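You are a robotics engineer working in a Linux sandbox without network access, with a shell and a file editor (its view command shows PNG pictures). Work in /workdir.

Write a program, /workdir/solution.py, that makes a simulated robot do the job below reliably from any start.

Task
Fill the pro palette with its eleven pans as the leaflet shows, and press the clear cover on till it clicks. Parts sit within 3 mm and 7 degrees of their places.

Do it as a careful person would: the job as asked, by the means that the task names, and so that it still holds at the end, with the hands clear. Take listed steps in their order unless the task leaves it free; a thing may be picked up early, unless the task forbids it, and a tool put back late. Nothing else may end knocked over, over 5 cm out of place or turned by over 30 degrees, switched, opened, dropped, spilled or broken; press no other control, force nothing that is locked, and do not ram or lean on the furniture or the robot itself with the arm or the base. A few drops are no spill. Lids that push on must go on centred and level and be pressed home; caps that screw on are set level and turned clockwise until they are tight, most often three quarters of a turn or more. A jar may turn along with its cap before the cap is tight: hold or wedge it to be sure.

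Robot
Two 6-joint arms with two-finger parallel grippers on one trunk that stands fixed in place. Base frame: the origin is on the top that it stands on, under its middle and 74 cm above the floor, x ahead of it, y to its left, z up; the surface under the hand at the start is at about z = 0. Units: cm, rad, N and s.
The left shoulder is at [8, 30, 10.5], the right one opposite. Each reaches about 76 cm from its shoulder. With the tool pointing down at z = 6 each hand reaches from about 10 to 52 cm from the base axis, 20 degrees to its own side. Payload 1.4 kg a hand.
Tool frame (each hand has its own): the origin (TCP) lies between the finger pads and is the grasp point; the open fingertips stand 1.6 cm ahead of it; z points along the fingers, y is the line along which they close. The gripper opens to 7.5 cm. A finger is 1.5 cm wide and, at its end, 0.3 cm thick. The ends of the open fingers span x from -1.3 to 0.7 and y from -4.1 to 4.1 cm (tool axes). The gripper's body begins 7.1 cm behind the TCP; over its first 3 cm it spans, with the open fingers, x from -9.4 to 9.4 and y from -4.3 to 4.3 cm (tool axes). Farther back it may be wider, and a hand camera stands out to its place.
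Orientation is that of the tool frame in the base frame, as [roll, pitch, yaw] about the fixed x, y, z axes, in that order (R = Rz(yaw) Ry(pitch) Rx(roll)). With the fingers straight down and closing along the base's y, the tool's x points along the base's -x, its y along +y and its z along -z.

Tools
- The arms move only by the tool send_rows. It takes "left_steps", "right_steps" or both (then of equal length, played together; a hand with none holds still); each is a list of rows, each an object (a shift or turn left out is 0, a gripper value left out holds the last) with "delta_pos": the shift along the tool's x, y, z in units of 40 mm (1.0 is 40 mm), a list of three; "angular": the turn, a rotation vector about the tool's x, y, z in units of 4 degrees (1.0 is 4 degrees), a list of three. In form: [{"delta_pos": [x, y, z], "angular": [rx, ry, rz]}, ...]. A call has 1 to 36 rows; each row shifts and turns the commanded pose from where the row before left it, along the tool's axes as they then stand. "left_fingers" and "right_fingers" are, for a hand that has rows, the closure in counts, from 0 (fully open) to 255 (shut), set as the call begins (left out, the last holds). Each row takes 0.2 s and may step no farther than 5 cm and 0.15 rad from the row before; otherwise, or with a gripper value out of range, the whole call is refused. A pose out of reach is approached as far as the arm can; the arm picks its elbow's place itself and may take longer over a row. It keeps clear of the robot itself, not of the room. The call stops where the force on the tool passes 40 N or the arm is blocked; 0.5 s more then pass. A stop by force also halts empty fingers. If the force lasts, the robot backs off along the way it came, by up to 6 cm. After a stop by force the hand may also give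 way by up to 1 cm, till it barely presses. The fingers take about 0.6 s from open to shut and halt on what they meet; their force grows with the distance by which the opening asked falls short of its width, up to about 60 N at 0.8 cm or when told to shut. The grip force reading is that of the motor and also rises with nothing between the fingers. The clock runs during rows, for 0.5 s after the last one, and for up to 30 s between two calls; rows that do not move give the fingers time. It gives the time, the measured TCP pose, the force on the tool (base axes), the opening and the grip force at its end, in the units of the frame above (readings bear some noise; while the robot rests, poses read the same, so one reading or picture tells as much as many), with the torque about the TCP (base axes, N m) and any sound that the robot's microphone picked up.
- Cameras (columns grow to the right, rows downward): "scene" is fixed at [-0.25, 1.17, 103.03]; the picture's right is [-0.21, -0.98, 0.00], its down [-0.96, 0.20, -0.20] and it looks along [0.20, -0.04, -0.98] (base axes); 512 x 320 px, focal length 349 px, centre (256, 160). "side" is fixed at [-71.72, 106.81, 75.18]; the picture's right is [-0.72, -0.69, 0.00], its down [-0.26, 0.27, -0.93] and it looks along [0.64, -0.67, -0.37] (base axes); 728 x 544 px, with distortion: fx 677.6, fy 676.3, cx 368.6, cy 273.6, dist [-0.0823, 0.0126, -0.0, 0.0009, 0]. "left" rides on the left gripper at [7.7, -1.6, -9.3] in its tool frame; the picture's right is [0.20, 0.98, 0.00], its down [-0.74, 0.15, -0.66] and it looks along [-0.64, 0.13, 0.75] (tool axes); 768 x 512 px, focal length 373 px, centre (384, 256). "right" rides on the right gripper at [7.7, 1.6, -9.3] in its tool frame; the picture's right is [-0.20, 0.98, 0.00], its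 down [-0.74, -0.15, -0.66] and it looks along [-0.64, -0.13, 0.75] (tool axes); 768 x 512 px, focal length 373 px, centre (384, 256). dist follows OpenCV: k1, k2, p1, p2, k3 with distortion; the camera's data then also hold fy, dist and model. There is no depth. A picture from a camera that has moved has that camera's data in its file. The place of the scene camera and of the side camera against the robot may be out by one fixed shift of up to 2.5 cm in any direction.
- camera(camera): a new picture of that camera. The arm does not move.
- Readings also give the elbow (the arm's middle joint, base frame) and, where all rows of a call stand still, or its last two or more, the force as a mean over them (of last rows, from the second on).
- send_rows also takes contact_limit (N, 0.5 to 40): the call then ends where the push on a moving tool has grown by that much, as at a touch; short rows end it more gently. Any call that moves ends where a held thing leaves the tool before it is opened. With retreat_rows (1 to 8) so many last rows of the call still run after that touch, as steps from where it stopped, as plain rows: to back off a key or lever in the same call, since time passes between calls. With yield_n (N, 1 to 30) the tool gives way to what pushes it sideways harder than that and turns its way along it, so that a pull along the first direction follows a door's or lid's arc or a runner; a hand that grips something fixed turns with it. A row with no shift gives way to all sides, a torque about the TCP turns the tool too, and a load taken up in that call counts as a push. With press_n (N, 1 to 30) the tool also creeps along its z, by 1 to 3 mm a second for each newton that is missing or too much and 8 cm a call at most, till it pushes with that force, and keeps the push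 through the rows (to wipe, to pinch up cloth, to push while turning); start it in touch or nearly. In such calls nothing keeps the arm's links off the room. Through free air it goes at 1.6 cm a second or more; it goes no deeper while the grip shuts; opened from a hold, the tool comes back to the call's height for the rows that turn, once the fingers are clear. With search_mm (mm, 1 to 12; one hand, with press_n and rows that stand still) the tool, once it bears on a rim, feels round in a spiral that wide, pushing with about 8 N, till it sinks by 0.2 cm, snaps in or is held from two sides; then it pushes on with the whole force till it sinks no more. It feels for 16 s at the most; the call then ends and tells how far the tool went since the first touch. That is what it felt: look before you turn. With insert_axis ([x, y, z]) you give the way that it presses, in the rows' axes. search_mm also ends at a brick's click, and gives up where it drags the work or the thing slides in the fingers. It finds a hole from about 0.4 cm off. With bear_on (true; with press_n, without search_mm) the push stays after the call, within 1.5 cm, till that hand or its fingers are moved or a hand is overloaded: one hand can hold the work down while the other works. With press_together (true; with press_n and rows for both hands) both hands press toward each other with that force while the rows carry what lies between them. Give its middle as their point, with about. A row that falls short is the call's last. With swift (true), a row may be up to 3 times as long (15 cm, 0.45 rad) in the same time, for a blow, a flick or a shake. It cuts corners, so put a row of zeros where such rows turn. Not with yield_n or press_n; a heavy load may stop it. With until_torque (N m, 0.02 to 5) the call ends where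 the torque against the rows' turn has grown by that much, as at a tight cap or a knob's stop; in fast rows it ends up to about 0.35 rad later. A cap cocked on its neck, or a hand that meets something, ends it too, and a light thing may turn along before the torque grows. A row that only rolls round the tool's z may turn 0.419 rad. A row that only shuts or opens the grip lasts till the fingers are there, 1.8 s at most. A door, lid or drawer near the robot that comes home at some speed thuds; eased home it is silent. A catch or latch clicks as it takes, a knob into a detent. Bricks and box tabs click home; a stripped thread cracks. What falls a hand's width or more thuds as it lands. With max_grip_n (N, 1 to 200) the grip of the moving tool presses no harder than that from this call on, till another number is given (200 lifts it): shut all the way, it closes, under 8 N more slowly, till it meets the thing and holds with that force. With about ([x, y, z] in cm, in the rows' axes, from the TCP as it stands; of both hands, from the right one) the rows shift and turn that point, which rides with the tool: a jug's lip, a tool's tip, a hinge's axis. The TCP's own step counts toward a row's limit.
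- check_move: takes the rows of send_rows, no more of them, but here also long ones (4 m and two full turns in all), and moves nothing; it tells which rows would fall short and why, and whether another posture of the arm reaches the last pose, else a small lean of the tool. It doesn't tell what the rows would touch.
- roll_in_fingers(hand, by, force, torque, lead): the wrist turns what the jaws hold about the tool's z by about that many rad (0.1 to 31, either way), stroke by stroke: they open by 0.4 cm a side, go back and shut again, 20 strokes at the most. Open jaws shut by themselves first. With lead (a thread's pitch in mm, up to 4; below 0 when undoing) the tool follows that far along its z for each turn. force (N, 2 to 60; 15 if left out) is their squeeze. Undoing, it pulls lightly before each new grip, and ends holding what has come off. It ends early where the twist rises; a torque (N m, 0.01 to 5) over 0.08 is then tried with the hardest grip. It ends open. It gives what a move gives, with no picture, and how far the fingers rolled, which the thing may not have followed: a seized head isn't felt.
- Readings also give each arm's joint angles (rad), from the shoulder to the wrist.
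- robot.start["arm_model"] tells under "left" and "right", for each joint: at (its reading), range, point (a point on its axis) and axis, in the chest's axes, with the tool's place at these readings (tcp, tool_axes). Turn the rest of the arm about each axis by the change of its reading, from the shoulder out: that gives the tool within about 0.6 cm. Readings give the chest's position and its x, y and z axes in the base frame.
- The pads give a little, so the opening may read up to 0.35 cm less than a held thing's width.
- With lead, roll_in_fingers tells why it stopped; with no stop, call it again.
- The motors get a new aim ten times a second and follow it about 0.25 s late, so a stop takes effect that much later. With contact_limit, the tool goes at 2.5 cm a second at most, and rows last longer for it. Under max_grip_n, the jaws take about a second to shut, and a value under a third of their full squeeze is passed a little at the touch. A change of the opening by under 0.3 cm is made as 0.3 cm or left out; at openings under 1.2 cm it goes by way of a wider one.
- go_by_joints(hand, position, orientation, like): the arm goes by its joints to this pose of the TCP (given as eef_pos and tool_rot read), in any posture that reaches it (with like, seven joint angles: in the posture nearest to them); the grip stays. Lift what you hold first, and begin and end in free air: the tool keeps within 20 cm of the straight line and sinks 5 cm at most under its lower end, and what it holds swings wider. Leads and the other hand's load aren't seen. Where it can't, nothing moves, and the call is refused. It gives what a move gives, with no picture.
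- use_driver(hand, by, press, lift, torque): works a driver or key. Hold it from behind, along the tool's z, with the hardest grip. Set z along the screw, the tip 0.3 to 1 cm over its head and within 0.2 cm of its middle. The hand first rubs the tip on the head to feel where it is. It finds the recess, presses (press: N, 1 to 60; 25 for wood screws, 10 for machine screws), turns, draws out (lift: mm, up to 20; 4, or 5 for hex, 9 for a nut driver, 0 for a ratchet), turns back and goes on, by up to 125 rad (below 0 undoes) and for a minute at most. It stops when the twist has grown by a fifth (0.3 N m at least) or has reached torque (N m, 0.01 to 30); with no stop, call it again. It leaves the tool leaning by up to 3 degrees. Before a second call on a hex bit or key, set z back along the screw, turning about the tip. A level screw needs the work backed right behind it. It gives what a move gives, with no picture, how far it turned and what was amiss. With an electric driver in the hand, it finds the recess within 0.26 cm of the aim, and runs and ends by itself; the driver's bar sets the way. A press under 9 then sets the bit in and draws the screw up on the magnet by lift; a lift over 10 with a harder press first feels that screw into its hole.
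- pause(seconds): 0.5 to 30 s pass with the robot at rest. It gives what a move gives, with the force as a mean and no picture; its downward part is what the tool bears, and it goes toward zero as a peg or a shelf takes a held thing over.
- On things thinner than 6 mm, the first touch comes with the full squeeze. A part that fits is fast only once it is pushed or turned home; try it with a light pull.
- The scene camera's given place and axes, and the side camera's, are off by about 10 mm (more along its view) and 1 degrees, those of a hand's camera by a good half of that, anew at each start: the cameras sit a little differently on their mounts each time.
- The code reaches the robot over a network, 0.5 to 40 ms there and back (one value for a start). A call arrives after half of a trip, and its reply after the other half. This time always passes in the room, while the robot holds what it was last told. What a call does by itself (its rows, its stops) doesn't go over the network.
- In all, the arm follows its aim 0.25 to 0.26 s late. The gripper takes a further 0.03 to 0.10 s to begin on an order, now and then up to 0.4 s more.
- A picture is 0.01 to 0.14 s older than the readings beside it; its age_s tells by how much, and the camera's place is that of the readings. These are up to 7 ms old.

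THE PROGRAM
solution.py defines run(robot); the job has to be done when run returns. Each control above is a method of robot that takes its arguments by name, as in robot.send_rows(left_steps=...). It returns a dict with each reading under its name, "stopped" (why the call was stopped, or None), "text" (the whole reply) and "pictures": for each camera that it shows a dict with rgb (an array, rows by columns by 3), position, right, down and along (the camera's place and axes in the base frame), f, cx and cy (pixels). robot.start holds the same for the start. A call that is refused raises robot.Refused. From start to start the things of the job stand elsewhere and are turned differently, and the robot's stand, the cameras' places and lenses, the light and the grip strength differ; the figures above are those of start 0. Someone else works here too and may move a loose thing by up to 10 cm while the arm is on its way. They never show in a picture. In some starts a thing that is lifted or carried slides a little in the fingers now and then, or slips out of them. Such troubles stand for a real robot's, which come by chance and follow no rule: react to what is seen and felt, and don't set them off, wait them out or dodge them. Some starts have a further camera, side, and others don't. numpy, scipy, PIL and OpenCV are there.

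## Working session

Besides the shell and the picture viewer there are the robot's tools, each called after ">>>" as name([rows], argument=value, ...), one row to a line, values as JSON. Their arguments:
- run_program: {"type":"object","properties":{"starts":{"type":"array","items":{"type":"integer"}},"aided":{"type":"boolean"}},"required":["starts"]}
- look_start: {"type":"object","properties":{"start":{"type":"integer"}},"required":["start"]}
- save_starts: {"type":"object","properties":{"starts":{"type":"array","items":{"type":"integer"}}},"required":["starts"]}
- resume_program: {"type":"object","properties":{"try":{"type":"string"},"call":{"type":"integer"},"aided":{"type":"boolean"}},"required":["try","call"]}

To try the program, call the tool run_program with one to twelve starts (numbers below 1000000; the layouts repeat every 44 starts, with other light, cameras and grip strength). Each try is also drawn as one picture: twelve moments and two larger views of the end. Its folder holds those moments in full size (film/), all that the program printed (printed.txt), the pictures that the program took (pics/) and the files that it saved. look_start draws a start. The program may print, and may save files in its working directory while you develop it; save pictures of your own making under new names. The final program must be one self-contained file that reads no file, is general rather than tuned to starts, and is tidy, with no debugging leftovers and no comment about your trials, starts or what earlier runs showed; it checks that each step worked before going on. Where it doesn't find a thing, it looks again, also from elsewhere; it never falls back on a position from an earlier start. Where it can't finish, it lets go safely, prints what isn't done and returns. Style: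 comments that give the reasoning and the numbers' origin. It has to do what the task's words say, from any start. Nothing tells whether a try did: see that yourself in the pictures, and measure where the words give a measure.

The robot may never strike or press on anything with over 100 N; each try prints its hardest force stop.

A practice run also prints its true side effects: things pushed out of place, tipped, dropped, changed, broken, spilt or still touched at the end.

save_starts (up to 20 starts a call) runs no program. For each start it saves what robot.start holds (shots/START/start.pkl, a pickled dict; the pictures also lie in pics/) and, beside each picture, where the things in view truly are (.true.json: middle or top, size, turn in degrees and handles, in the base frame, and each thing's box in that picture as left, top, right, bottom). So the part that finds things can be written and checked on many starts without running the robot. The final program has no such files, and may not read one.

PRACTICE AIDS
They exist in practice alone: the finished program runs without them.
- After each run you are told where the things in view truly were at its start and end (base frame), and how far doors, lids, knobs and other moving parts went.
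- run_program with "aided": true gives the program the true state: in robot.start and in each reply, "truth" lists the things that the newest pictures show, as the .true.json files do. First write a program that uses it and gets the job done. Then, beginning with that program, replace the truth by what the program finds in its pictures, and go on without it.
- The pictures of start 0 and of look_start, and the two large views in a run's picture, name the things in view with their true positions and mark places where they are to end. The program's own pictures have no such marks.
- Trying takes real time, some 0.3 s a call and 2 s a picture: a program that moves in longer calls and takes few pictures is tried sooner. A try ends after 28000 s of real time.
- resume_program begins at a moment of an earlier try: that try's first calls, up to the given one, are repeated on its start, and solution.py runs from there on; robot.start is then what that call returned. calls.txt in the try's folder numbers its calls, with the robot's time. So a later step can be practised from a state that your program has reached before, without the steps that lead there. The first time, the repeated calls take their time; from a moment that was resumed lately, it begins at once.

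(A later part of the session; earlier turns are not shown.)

View /workdir/dev/a.png

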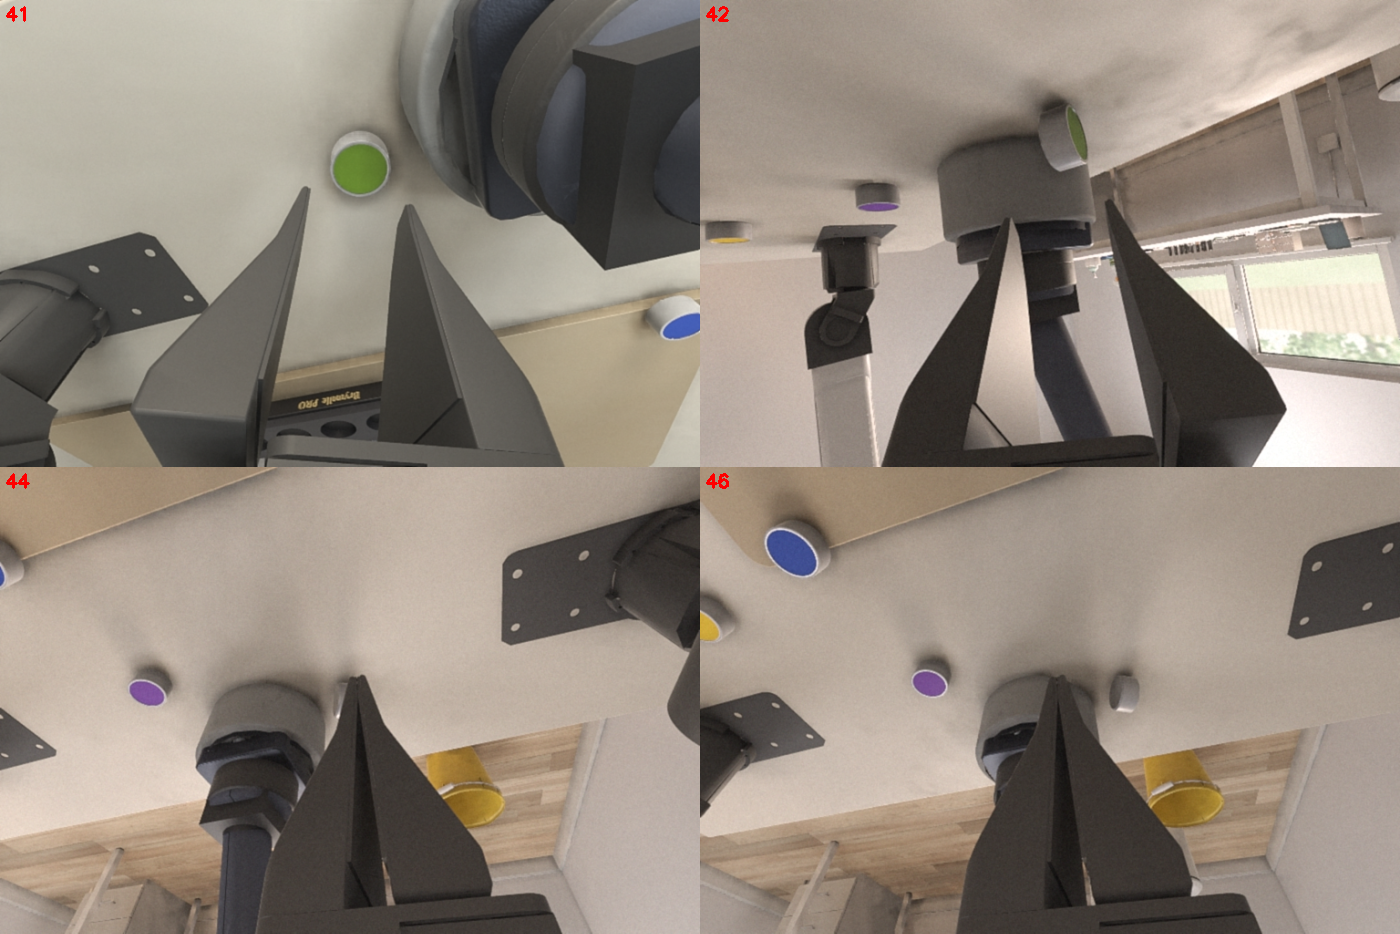

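```bash
cd /workdir/src; wc -l *; cat a_geom* b_things* c_vision*
```

```text
  189 a_geom.py
  109 b_things.py
  182 c_vision.py
  273 d_arm.py
  256 e_find.py
  190 f_plan.py
  144 g_scene.py
  615 h_job.py
 1958 total
"""Fills the pro palette with its eleven pans as its leaflet shows, and presses the clear cover on.

A well is only 0.4 mm wider than its pan on each side, while the arms' readings are some
millimetres and degrees out. So everything is measured with the hand cameras:

1. Each camera finds its own seat on the hand from the fingers' outline.
2. The palette is looked for and then serves as the gauge for both arms: each sight of it
   corrects a model of the joints' errors.
3. The leaflet (an obstacle), the pans (by colour and shape) and the cover are found.
4. Each pan is looked at again from close by, gripped, measured in the fingers, lined up over its
   well and dipped in. A pan that the gripping arm can't seat is laid down for the other arm.
5. Once a look over the palette shows all pans home, the cover is set on and pressed till it clicks.

Each step is checked; one that didn't work out is tried again in another way.
Units are cm, rad and N. A pose is a 4 x 4 matrix.
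"""
import functools
import itertools

import cv2
import numpy as np
from scipy.sparse.csgraph import dijkstra
from scipy.spatial.transform import Rotation

DEG = np.pi / 180
UP = np.array([0, 0, 1.0])


# ---------------------------------------------------------------- poses

def rx(a):
    c, s = np.cos(a), np.sin(a)
    return np.array([[1, 0, 0], [0, c, -s], [0, s, c]])


def ry(a):
    c, s = np.cos(a), np.sin(a)
    return np.array([[c, 0, s], [0, 1, 0], [-s, 0, c]])


def rz(a):
    c, s = np.cos(a), np.sin(a)
    return np.array([[c, -s, 0], [s, c, 0], [0, 0, 1]])


def frame(R=np.eye(3), p=(0, 0, 0)):
    T = np.eye(4)
    T[:3, :3], T[:3, 3] = R, p
    return T


def shift(x=0, y=0, z=0):
    return frame(p=(x, y, z))


def inv(T):
    return frame(T[:3, :3].T, -T[:3, :3].T @ T[:3, 3])


def apply(T, points):
    return np.asarray(points) @ T[:3, :3].T + T[:3, 3]


def to_pose(d):
    """The pose of a shift (cm) and a rotation vector (rad)."""
    return frame(cv2.Rodrigues(np.array(d[3:], float))[0], d[:3])


def to_vector(T):
    return np.r_[T[:3, 3], Rotation.from_matrix(T[:3, :3]).as_rotvec()]


def yaw_of(T):
    return np.arctan2(T[1, 0], T[0, 0])


def tilt_of(T):
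    return np.arccos(np.clip(T[2, 2], -1, 1))


def wrap(a, period=2 * np.pi):
    return (a + period / 2) % period - period / 2


def unit(v):
    v = np.asarray(v, float)
    return v / np.maximum(np.linalg.norm(v, axis=-1, keepdims=True), 1e-9)


def grid(*axes):
    return np.stack(np.meshgrid(*axes), -1).reshape(-1, len(axes))


def span(half, step):
    return np.arange(-round(half / step), round(half / step) + 1) * step


def level(T):
    return frame(rz(yaw_of(T)), T[:3, 3])


def pointing_down(yaw, pitch=0.0):
    """Tool axes with the fingers down; the hand faces `yaw`, and `pitch` swings the tips that way."""
    return rz(yaw) @ ry(-pitch) @ np.diag([-1.0, 1, -1])


# ---------------------------------------------------------------- arm geometry
# Lengths and joint ranges are those of robot.start["arm_model"]; the arms mirror each other.

SIDE = {"left": 1.0, "right": -1.0}
UPPER_ARM, FOREARM, WRIST, HAND = 26.4, (24.5, 6.0), 7.4, (16.63, 4.4)
Q_LOW = np.array([-2.583, -1.536, 0.035, -1.536, 0.035, -2.059])
Q_HIGH = np.array([3.019, 2.059, 3.054, 1.536, 3.107, 2.059])
TOOL_IN_FLANGE = np.array([[0, 0, 1.0], [0, 1, 0], [-1, 0, 0]])


def shoulder(hand):
    return np.array([6, 30 * SIDE[hand], 10.49])


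def around(hand, swing, radius, z, roll=0.0, pitch=0.0):
    """A tool pose given round the arm's own axis."""
    x, y, _ = shoulder(hand)
    return frame(pointing_down(swing + roll, pitch), (x + radius * np.cos(swing), y + radius * np.sin(swing), z))


def radius_of(hand, T):
    return np.linalg.norm(T[:2, 3] - shoulder(hand)[:2])


def chain(hand, q):
    """The tool's pose, and a point on and the direction of each joint's axis."""
    s = SIDE[hand]
    R1 = rz(-s * q[0])
    p2 = shoulder(hand) + R1 @ [2, 0, 0]
    R2 = R1 @ ry(q[1])
    p3 = p2 + R2 @ [0, 0, UPPER_ARM]
    R3 = R2 @ ry(q[2] - np.pi / 2)
    p4 = p3 + R3 @ [FOREARM[0], 0, FOREARM[1]]
    R4 = R3 @ ry(q[3])
    p5 = p4 + R4 @ [WRIST, 0, 0]
    R5 = R4 @ rz(s * (q[4] - np.pi / 2))
    R6 = R5 @ rx(-s * q[5])
    tool = frame(R6 @ TOOL_IN_FLANGE, p5 + R6 @ [HAND[0], 0, -HAND[1]])
    points = np.array([shoulder(hand), p2, p3, p4, p5, p5])
    axes = np.array([[0, 0, -s], R1[:, 1], R1[:, 1], R1[:, 1], s * R4[:, 2], -s * R5[:, 0]])
    return tool, points, axes


def forward(hand, q):
    return chain(hand, q)[0]


def inverse(hand, T):
    """The elbow-up joint angles for a tool pose, or None beyond the arm's length."""
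    s, R = SIDE[hand], T[:3, :3]
    wrist = T[:3, 3] - HAND[0] * R[:, 2] - HAND[1] * R[:, 0] - shoulder(hand)
    swing = np.arctan2(wrist[1], wrist[0])
    M = rz(-swing) @ R @ TOOL_IN_FLANGE.T
    dip = np.arctan2(-M[2, 0], M[0, 0])
    r = np.hypot(wrist[0], wrist[1]) - 2 - WRIST * np.cos(dip)
    z = wrist[2] + WRIST * np.sin(dip)
    fore = np.hypot(*FOREARM)
    cosine = (r * r + z * z - UPPER_ARM ** 2 - fore ** 2) / (2 * UPPER_ARM * fore)
    if abs(cosine) > 1:
        return None
    bend = np.arccos(cosine)
    q2 = np.arctan2(r, z) - np.arctan2(fore * np.sin(bend), UPPER_ARM + fore * cosine)
    q3 = bend + np.arctan2(FOREARM[1], FOREARM[0])
    return np.array([-s * swing, q2, q3, dip - q2 - q3 + np.pi / 2,
                     np.pi / 2 + s * np.arcsin(np.clip(M[1, 0], -1, 1)), -s * np.arctan2(-M[1, 2], M[1, 1])])


def gravity_torque(hand, q):
    """Rough joint torques (N m) from the links' weight; only their pattern matters, for the sag."""
    tool, p, axes = chain(hand, q)
    centres = np.array([(p[1] + p[2]) / 2, (p[2] + p[3]) / 2, (p[3] + p[4]) / 2, p[4], apply(tool, [-4, 0, -10])])
    weights = 9.81 * np.array([1.5, 1.0, 0.45, 0.4, 0.8])
    torque = np.zeros(6)
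    for j in range(1, 6):
        lever = weights[j - 1:] @ (centres[j - 1:] - p[j]) / 100
        torque[j] = lever[0] * axes[j, 1] - lever[1] * axes[j, 0]
    return torque


def jacobian(hand, q, at):
    """Shift of the point `at` and turn (base axes) for a radian of each joint."""
    _, p, axes = chain(hand, q)
    return np.vstack([np.cross(axes, at - p).T, axes.T])


# ---------------------------------------------------------------- the things
# Sizes (cm) were measured in hand-camera pictures. Each thing's frame has z up and its origin in
# the middle of its top face; the leaflet's lies in the middle of its foot.

TABLE_BACK = -5.0                 # the table ends a little behind the post's foot
BOARD_TOP = 0.8
BOARD_HALF, BOARD_MIDDLE = (14.0, 28.0), 5.0   # its brackets hold the palette 5 cm off its middle
PALETTE_TOP = 2.8
INSERT_HALF = (6.265, 9.465)      # the palette's raised middle, which holds the wells
CASE_HALF = (6.6, 9.8)            # the palette's outline, and the cover's
CASE_EDGE = 0.95                  # how far under the top that outline shows
PAN_HEIGHT = 1.4
PAN_RIM = 0.155                   # bare metal round the colour
SQUARE_RIM = 0.145                # as it shows on a square pan, unless the fingers shade it
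METAL = np.array([0.97, 1, 1.04])  # its tint
WELL_PLAY = 0.04                  # a well is this much wider than its pan on each side
SEAT_DEPTH = 0.6                  # how far a pan sinks into its well, and the cover over the insert
COVER_HEIGHT = 2.0                # without its handle
BAND_WIDTH = 0.32                 # the gold frame on its top
HANDLE_HALF, HANDLE_HEIGHT = (0.8, 2.25), 1.4
GOLD = np.array([178.0, 155, 88])
LEAFLET_HALF, LEAFLET_LENGTH, LEAFLET_LEAN = 21.0, 30.7, 30 * DEG
# The leaflet's eight pictures: from, to (to the left), from, to (up the sheet), darkness.
LEAFLET_PRINT = [(11.3, 20, 3, 11.3, 0.45), (1, 9.4, 3.5, 7.5, 0.3), (-9.2, -0.9, 5.2, 9.7, 0.6),
                 (-19.7, -10.6, 3.9, 10, 0.65), (11, 19, 17.2, 22, 0.8), (1, 9.3, 16.9, 22, 0.45),
                 (-9.2, -0.9, 16.9, 22, 0.45), (-19.2, -10.9, 16.9, 22, 0.45)]


def circle(radius, z=0.0, count=40):
    """Points on an outline and their outward normals."""
    a = (np.arange(count) + 0.5) * 2 * np.pi / count
    out = np.c_[np.cos(a), np.sin(a), np.zeros(count)]
    return radius * out + [0, 0, z], out


def rectangle(half_x, half_y, z=0.0, count=10, corner=0.3):
    """As circle(), with `count` points a side and none within `corner` of a corner."""
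    points, normals = [], []
    for nx, ny in ((1, 0), (0, 1), (-1, 0), (0, -1)):
        along = np.linspace(-1, 1, count)[:, None] * ((half_y if nx else half_x) - corner)
        points.append([nx * half_x, ny * half_y, z] + along * [-ny, nx, 0])
        normals.append(np.tile([nx, ny, 0.0], (count, 1)))
    return np.vstack(points), np.vstack(normals)


class Part:
    """A pan or the cover: a flat block that has a seat on the palette."""

    def __init__(self, name, colour, half, height, seat, is_round=False):
        self.name, self.colour, self.half, self.height = name, np.array(colour, float), half, height
        self.is_round, self.is_cover = is_round, name == "cover"
        self.seat = shift(*seat, height - SEAT_DEPTH)  # its pose in the palette's frame when it is home
        self.pose = None                               # where it was last seen, in the base frame
        self.doubt = np.inf                            # and how far that may be out
        self.seated = False

    def note(self, pose, doubt):
        """Takes a new sighting, turned as nearly like the last one as its symmetry allows."""
        if self.is_round:
            pose = pose @ frame(rz(-yaw_of(pose)))
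        elif self.pose is not None:
            pose = max((pose @ frame(rz(turn)) for turn in self.symmetry), key=lambda T: T[:3, 0] @ self.pose[:3, 0])
        self.pose, self.doubt = level(pose) if tilt_of(pose) < 2.5 * DEG else pose, doubt

    def outline(self, grow=0.0, z=0.0):
        if self.is_round:
            return circle(self.half[0] + grow, z)
        return rectangle(self.half[0] + grow, self.half[1] + grow, z)

    def hull(self, grow=0.0):
        if self.is_round:
            ring = circle(self.half[0] + grow, 0, 12)[0]
        else:
            ring = rectangle(self.half[0] + grow, self.half[1] + grow, 0, 4, 0)[0]
        return np.vstack([ring, ring - [0, 0, self.height]])

    @property
    def symmetry(self):
        """The turns about z after which it looks the same."""
        count = 24 if self.is_round else 4 if self.half[0] == self.half[1] else 2
        return np.arange(count) * 2 * np.pi / count


def make_pans():
    """The pans in the leaflet's order (its steps 2 to 5), each with the well that it shows for it.

    The palette's x runs from the row of small round wells to the big ones. The colours are RGB
    in pictures that are balanced so that the fingers come out grey.
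    """
    small, big, oblong = (1.4, 1.4), (2.6, 2.6), (1.4, 2.6)
    table = [("highlighter", (218, 213, 197), oblong, (4.1, -6.4), False),
             ("contour", (82, 56, 47), oblong, (4.1, -0.2), False),
             ("face powder", (174, 147, 117), big, (3.0, 6.3), True),
             ("orange lip", (190, 106, 51), small, (0, -7.6), False),
             ("pink lip", (203, 126, 164), small, (0, -3.3), False),
             ("red lip", (148, 47, 53), small, (0, 1.0), False),
             ("green shadow", (89, 119, 47), small, (-4.2, 0), True),
             ("purple shadow", (97, 60, 144), small, (-4.2, 3.8), True),
             ("teal shadow", (43, 133, 134), small, (-4.2, 7.6), True),
             ("yellow shadow", (200, 173, 49), small, (-4.2, -7.6), True),
             ("blue shadow", (49, 69, 148), small, (-4.2, -3.8), True)]
    return [Part(name + " pan", colour, half, PAN_HEIGHT, well, is_round) for name, colour, half, well, is_round in table]


def on_leaflet(left, up):
    """Points of the leaning sheet in the leaflet's frame."""
    return np.c_[up * np.sin(LEAFLET_LEAN), left, up * np.cos(LEAFLET_LEAN)]


# ---------------------------------------------------------------- fitting models to edges

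# The hand cameras' data; a pixel's middle has a whole number here, so the centre is half a pixel less.
FOCAL, CENTRE, WIDTH, HEIGHT = 373.0, np.array([383.5, 255.5]), 768, 512
GREY = np.ones(3) / 3


def project(points):
    return points[..., :2] / np.maximum(points[..., 2:], 0.5) * FOCAL + CENTRE


def sample(image, xy):
    xy = np.asarray(xy, np.float32)
    return cv2.remap(image, xy[..., 0], xy[..., 1], cv2.INTER_CUBIC, borderMode=cv2.BORDER_REPLICATE)


def chroma(colour):
    """The direction in RGB in which this colour differs from grey."""
    return unit(colour - np.mean(colour))


class Edges:
    """Points on a model's edges, with the edge's direction, the way out across it, and the mix
    of R, G and B that rises on that way out. A rise beyond `ceiling` belongs to the background;
    `play` (cm) is how far the edge may be from where the model has it."""

    def __init__(self, points, out, rises, along=None, ceiling=np.inf, play=0.0):
        self.points, self.out = points, out
        self.rises = np.broadcast_to(rises, points.shape)
        self.along = np.c_[-out[:, 1], out[:, 0], out[:, 2] * 0] if along is None else along
        self.ceiling, self.play = np.broadcast_to(ceiling, len(points)), np.broadcast_to(play, len(points))

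    def __getitem__(self, keep):
        return Edges(**{name: values[keep] for name, values in vars(self).items()})

    def __add__(self, other):
        return Edges(**{name: np.concatenate([values, getattr(other, name)]) for name, values in vars(self).items()})

    def in_picture(self, T):
        """Pixel places and outward pixel normals when the model stands at T before the camera."""
        u = project(apply(T, self.points))
        t = project(apply(T, self.points + 0.01 * self.along)) - u
        n = unit(np.c_[t[:, 1], -t[:, 0]])
        out = project(apply(T, self.points + 0.01 * self.out)) - u
        return u, n * np.sign((n * out).sum(1))[:, None]


def cover_up(mask, points, margin=3):
    """Marks in the mask what the hull of these points (camera frame) hides."""
    if (points[:, 2] > 1).all():
        hull = cv2.convexHull(np.round(project(points)).astype(np.int32))
        cv2.fillConvexPoly(mask, hull, 1)
        cv2.polylines(mask, [hull], True, 1, 2 * margin)


def visible(mask, u):
    x, y = np.round(np.clip(u, 0, [WIDTH - 1, HEIGHT - 1])).astype(int).T
    return (x > 3) & (x < WIDTH - 4) & (y > 3) & (y < HEIGHT - 4) & (mask[y, x] == 0)


def find_edges(image, u, n, edges, reach):
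    """How far along its normal the steepest rise lies from each point (px), and how steep it is."""
    s = np.arange(-reach - 1, reach + 1.01, 0.5)
    line = u[:, None] + s[None, :, None] * n[:, None]
    side = np.c_[-n[:, 1], n[:, 0]][:, None]
    profile = np.einsum("ijk,ik->ij", sum(sample(image, line + a * side) for a in (-1.2, 0, 1.2)) / 3, edges.rises)
    profile = np.minimum(profile, edges.ceiling[:, None])
    slope, s = profile[:, 2:] - profile[:, :-2], s[1:-1]
    peak = (slope[:, 1:-1] >= slope[:, :-2]) & (slope[:, 1:-1] >= slope[:, 2:])
    score = np.where(peak, slope[:, 1:-1] * np.exp(-0.5 * (s[1:-1] / reach) ** 2), 0)
    rows, i = np.arange(len(u)), score.argmax(1) + 1
    before, top, after = slope[rows, i - 1], slope[rows, i], slope[rows, i + 1]
    offset = s[i] + np.clip(0.25 * (before - after) / np.minimum(before - 2 * top + after, -1e-6), -0.5, 0.5)
    return offset, np.where(score.max(1) > 0, top, 0)


class Fit:
    """A model's pose before the camera, drawn onto the picture's edges.

    `spread` says how far the guess may be out (cm and rad, in the model's axes); `reaches` are
    the search distances (px) of the passes. Afterwards `match` is the share of the visible edge
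    points that lie on an edge, `seen` their number, and `information` the inverse covariance.
    """

    def __init__(self, image, mask, edges, guess, spread, reaches, weakest=2.0):
        self.pose, self.match, self.seen, self.information = guess, 0.0, 0, np.zeros((6, 6))
        prior = np.diag(1 / np.square(spread))
        for reach in reaches:
            u, n = edges.in_picture(self.pose)
            keep = visible(mask, u) & (apply(self.pose, edges.points)[:, 2] > 2)
            self.seen = int(keep.sum())
            if self.seen < 8:
                self.match = 0.0
                return
            points, u, n = edges.points[keep], u[keep], n[keep]
            offset, strength = find_edges(image, u, n, edges[keep], reach)
            target, found = u + offset[:, None] * n, strength > weakest
            # Edges are good to about 0.2 px, but neighbours err alike: count each as 0.6 px.
            play = edges.play[keep] * FOCAL / apply(self.pose, points)[:, 2]
            sigma = max(0.6, reach / 4) + 2 * play
            for soft in (reach / 2, reach / 4, reach / 5, reach / 5):
                P = apply(self.pose, points)
                miss = ((project(P) - target) * n).sum(1)
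                grad = FOCAL / P[:, 2:] * np.c_[n, -(n * P[:, :2]).sum(1) / P[:, 2]] @ self.pose[:3, :3]
                J = np.c_[grad, np.cross(points, grad)]
                weight = found / (1 + (miss / (soft + play)) ** 2) / sigma ** 2
                self.information = J.T @ (weight[:, None] * J)
                pull = J.T @ (weight * miss) + prior @ to_vector(inv(guess) @ self.pose)
                self.pose = self.pose @ to_pose(-np.linalg.solve(self.information + prior, pull))
            self.match = float(np.mean(found & (np.abs(miss) < 0.8 + play)))


def slide(image, mask, edges, poses, shifts, blur, cap):
    """A coarse, wide search: which of these poses, shifted, has the picture rise most across the edges."""
    soft = np.log(cv2.GaussianBlur(image, (0, 0), blur) + 10)
    gx, gy = (cv2.Sobel(soft, cv2.CV_32F, a, 1 - a) / 8 * (mask == 0)[..., None] for a in (1, 0))
    best, best_score = poses[0], -np.inf
    for T in poses:
        n = edges.in_picture(T)[1]
        u = project(apply(T, edges.points)[None] + shifts[:, None]).astype(np.float32)
        rise = sum(np.einsum("ijk,jk->ij", cv2.remap(g, u[..., 0], u[..., 1], cv2.INTER_NEAREST), n[:, [k]] * edges.rises)
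                   for k, g in enumerate((gx, gy)))
        score = np.clip(rise, -cap, cap).mean(1)
        if score.max() > best_score:
            best, best_score = frame(p=shifts[score.argmax()]) @ T, score.max()
    return best


# ---------------------------------------------------------------- the fingers in the picture
# Corners of one finger as (x, outward from its pad, z) in the tool frame, triangulated from both
# hand cameras: the tip's three, then two up the edge that faces the camera, two up the far edge.
FINGER = np.array([[0.495, 0.001, 1.385], [0.565, 0.268, 1.422], [-0.541, 0, 1.37],
                   [0.575, 0.753, -1.336], [0.59, 1.859, -4.0], [-1.873, 0.008, -0.1], [-3.779, 0.14, -2.2]])
TIP = 1.4


def nominal_mount(hand):
    """The hand camera in the tool frame, as the robot's description gives it."""
    s = SIDE[hand]
    along = unit([-0.643, 0.133 * s, 0.754])
    right = np.array([0.2035 * s, 0.979, 0])
    right = unit(right - along * (right @ along))
    return frame(np.array([right, np.cross(along, right), along]).T, [7.73, -1.59 * s, -9.32])


def finger_edges(gap):
    """The outline of the open, dark fingers against a lighter ground."""
    points, along, out = [], [], []
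    for s in (1, -1):
        corner = FINGER * [1, s, 1] + [0, s * gap / 2, 0]
        for a, b, count, start, end, way in ((0, 1, 2, 0.3, 0.7, (0, 0, 1)), (1, 3, 10, 0.1, 0.93, (0, s, 0)),
                                             (3, 4, 12, 0.07, 1, (0, s, 0)), (0, 2, 5, 0.2, 0.85, (0, -s, 0)),
                                             (2, 5, 8, 0.12, 1, (0, -s, 0)), (5, 6, 8, 0, 1, (0, -s, 0))):
            points.append(corner[a] + np.linspace(start, end, count)[:, None] * (corner[b] - corner[a]))
            along += [corner[b] - corner[a]] * count
            out += [way] * count
    return Edges(np.vstack(points), np.array(out, float), GREY, np.array(along))


def finger_mask(mount, gap):
    """What the fingers and the gripper's body hide."""
    mask = np.zeros((HEIGHT, WIDTH), np.uint8)
    tip = np.vstack([FINGER[[0, 1, 2, 3, 5]], [[0.6, 0, -1.4], [-0.55, 0.27, 1.4], [-2.9, 0.75, -1.3]]])
    root = np.vstack([FINGER[[3, 4, 5, 6]], [[0.6, 0, -1.4], [0.7, 0, -6.5], [0.7, 2.6, -5.6], [-8.2, 0, -7]]])
    for s, part in itertools.product((1, -1), (tip, root)):
        cover_up(mask, apply(inv(mount), part * [1, s, 1] + [0, s * gap / 2, 0]))
    mask[430:] = 1
    return mask


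def prepare(rgb):
    return cv2.GaussianBlur(np.asarray(rgb, np.float32), (0, 0), 0.6)


def fit_mount(hand, image, gap):
    """The tool's pose before its camera, from the open fingers' outline."""
    edges, free = finger_edges(gap), np.zeros((HEIGHT, WIDTH), np.uint8)
    shifts = grid(span(1.75, 0.125), span(1.75, 0.125), span(2.2, 0.2))
    guess = slide(image, free, edges, [inv(nominal_mount(hand))], shifts, 2.5, 0.06)
    return Fit(image, free, edges, guess, [0.5, 0.5, 0.5, 0.008, 0.008, 0.008], (10, 6, 3, 2, 2), 6)
```

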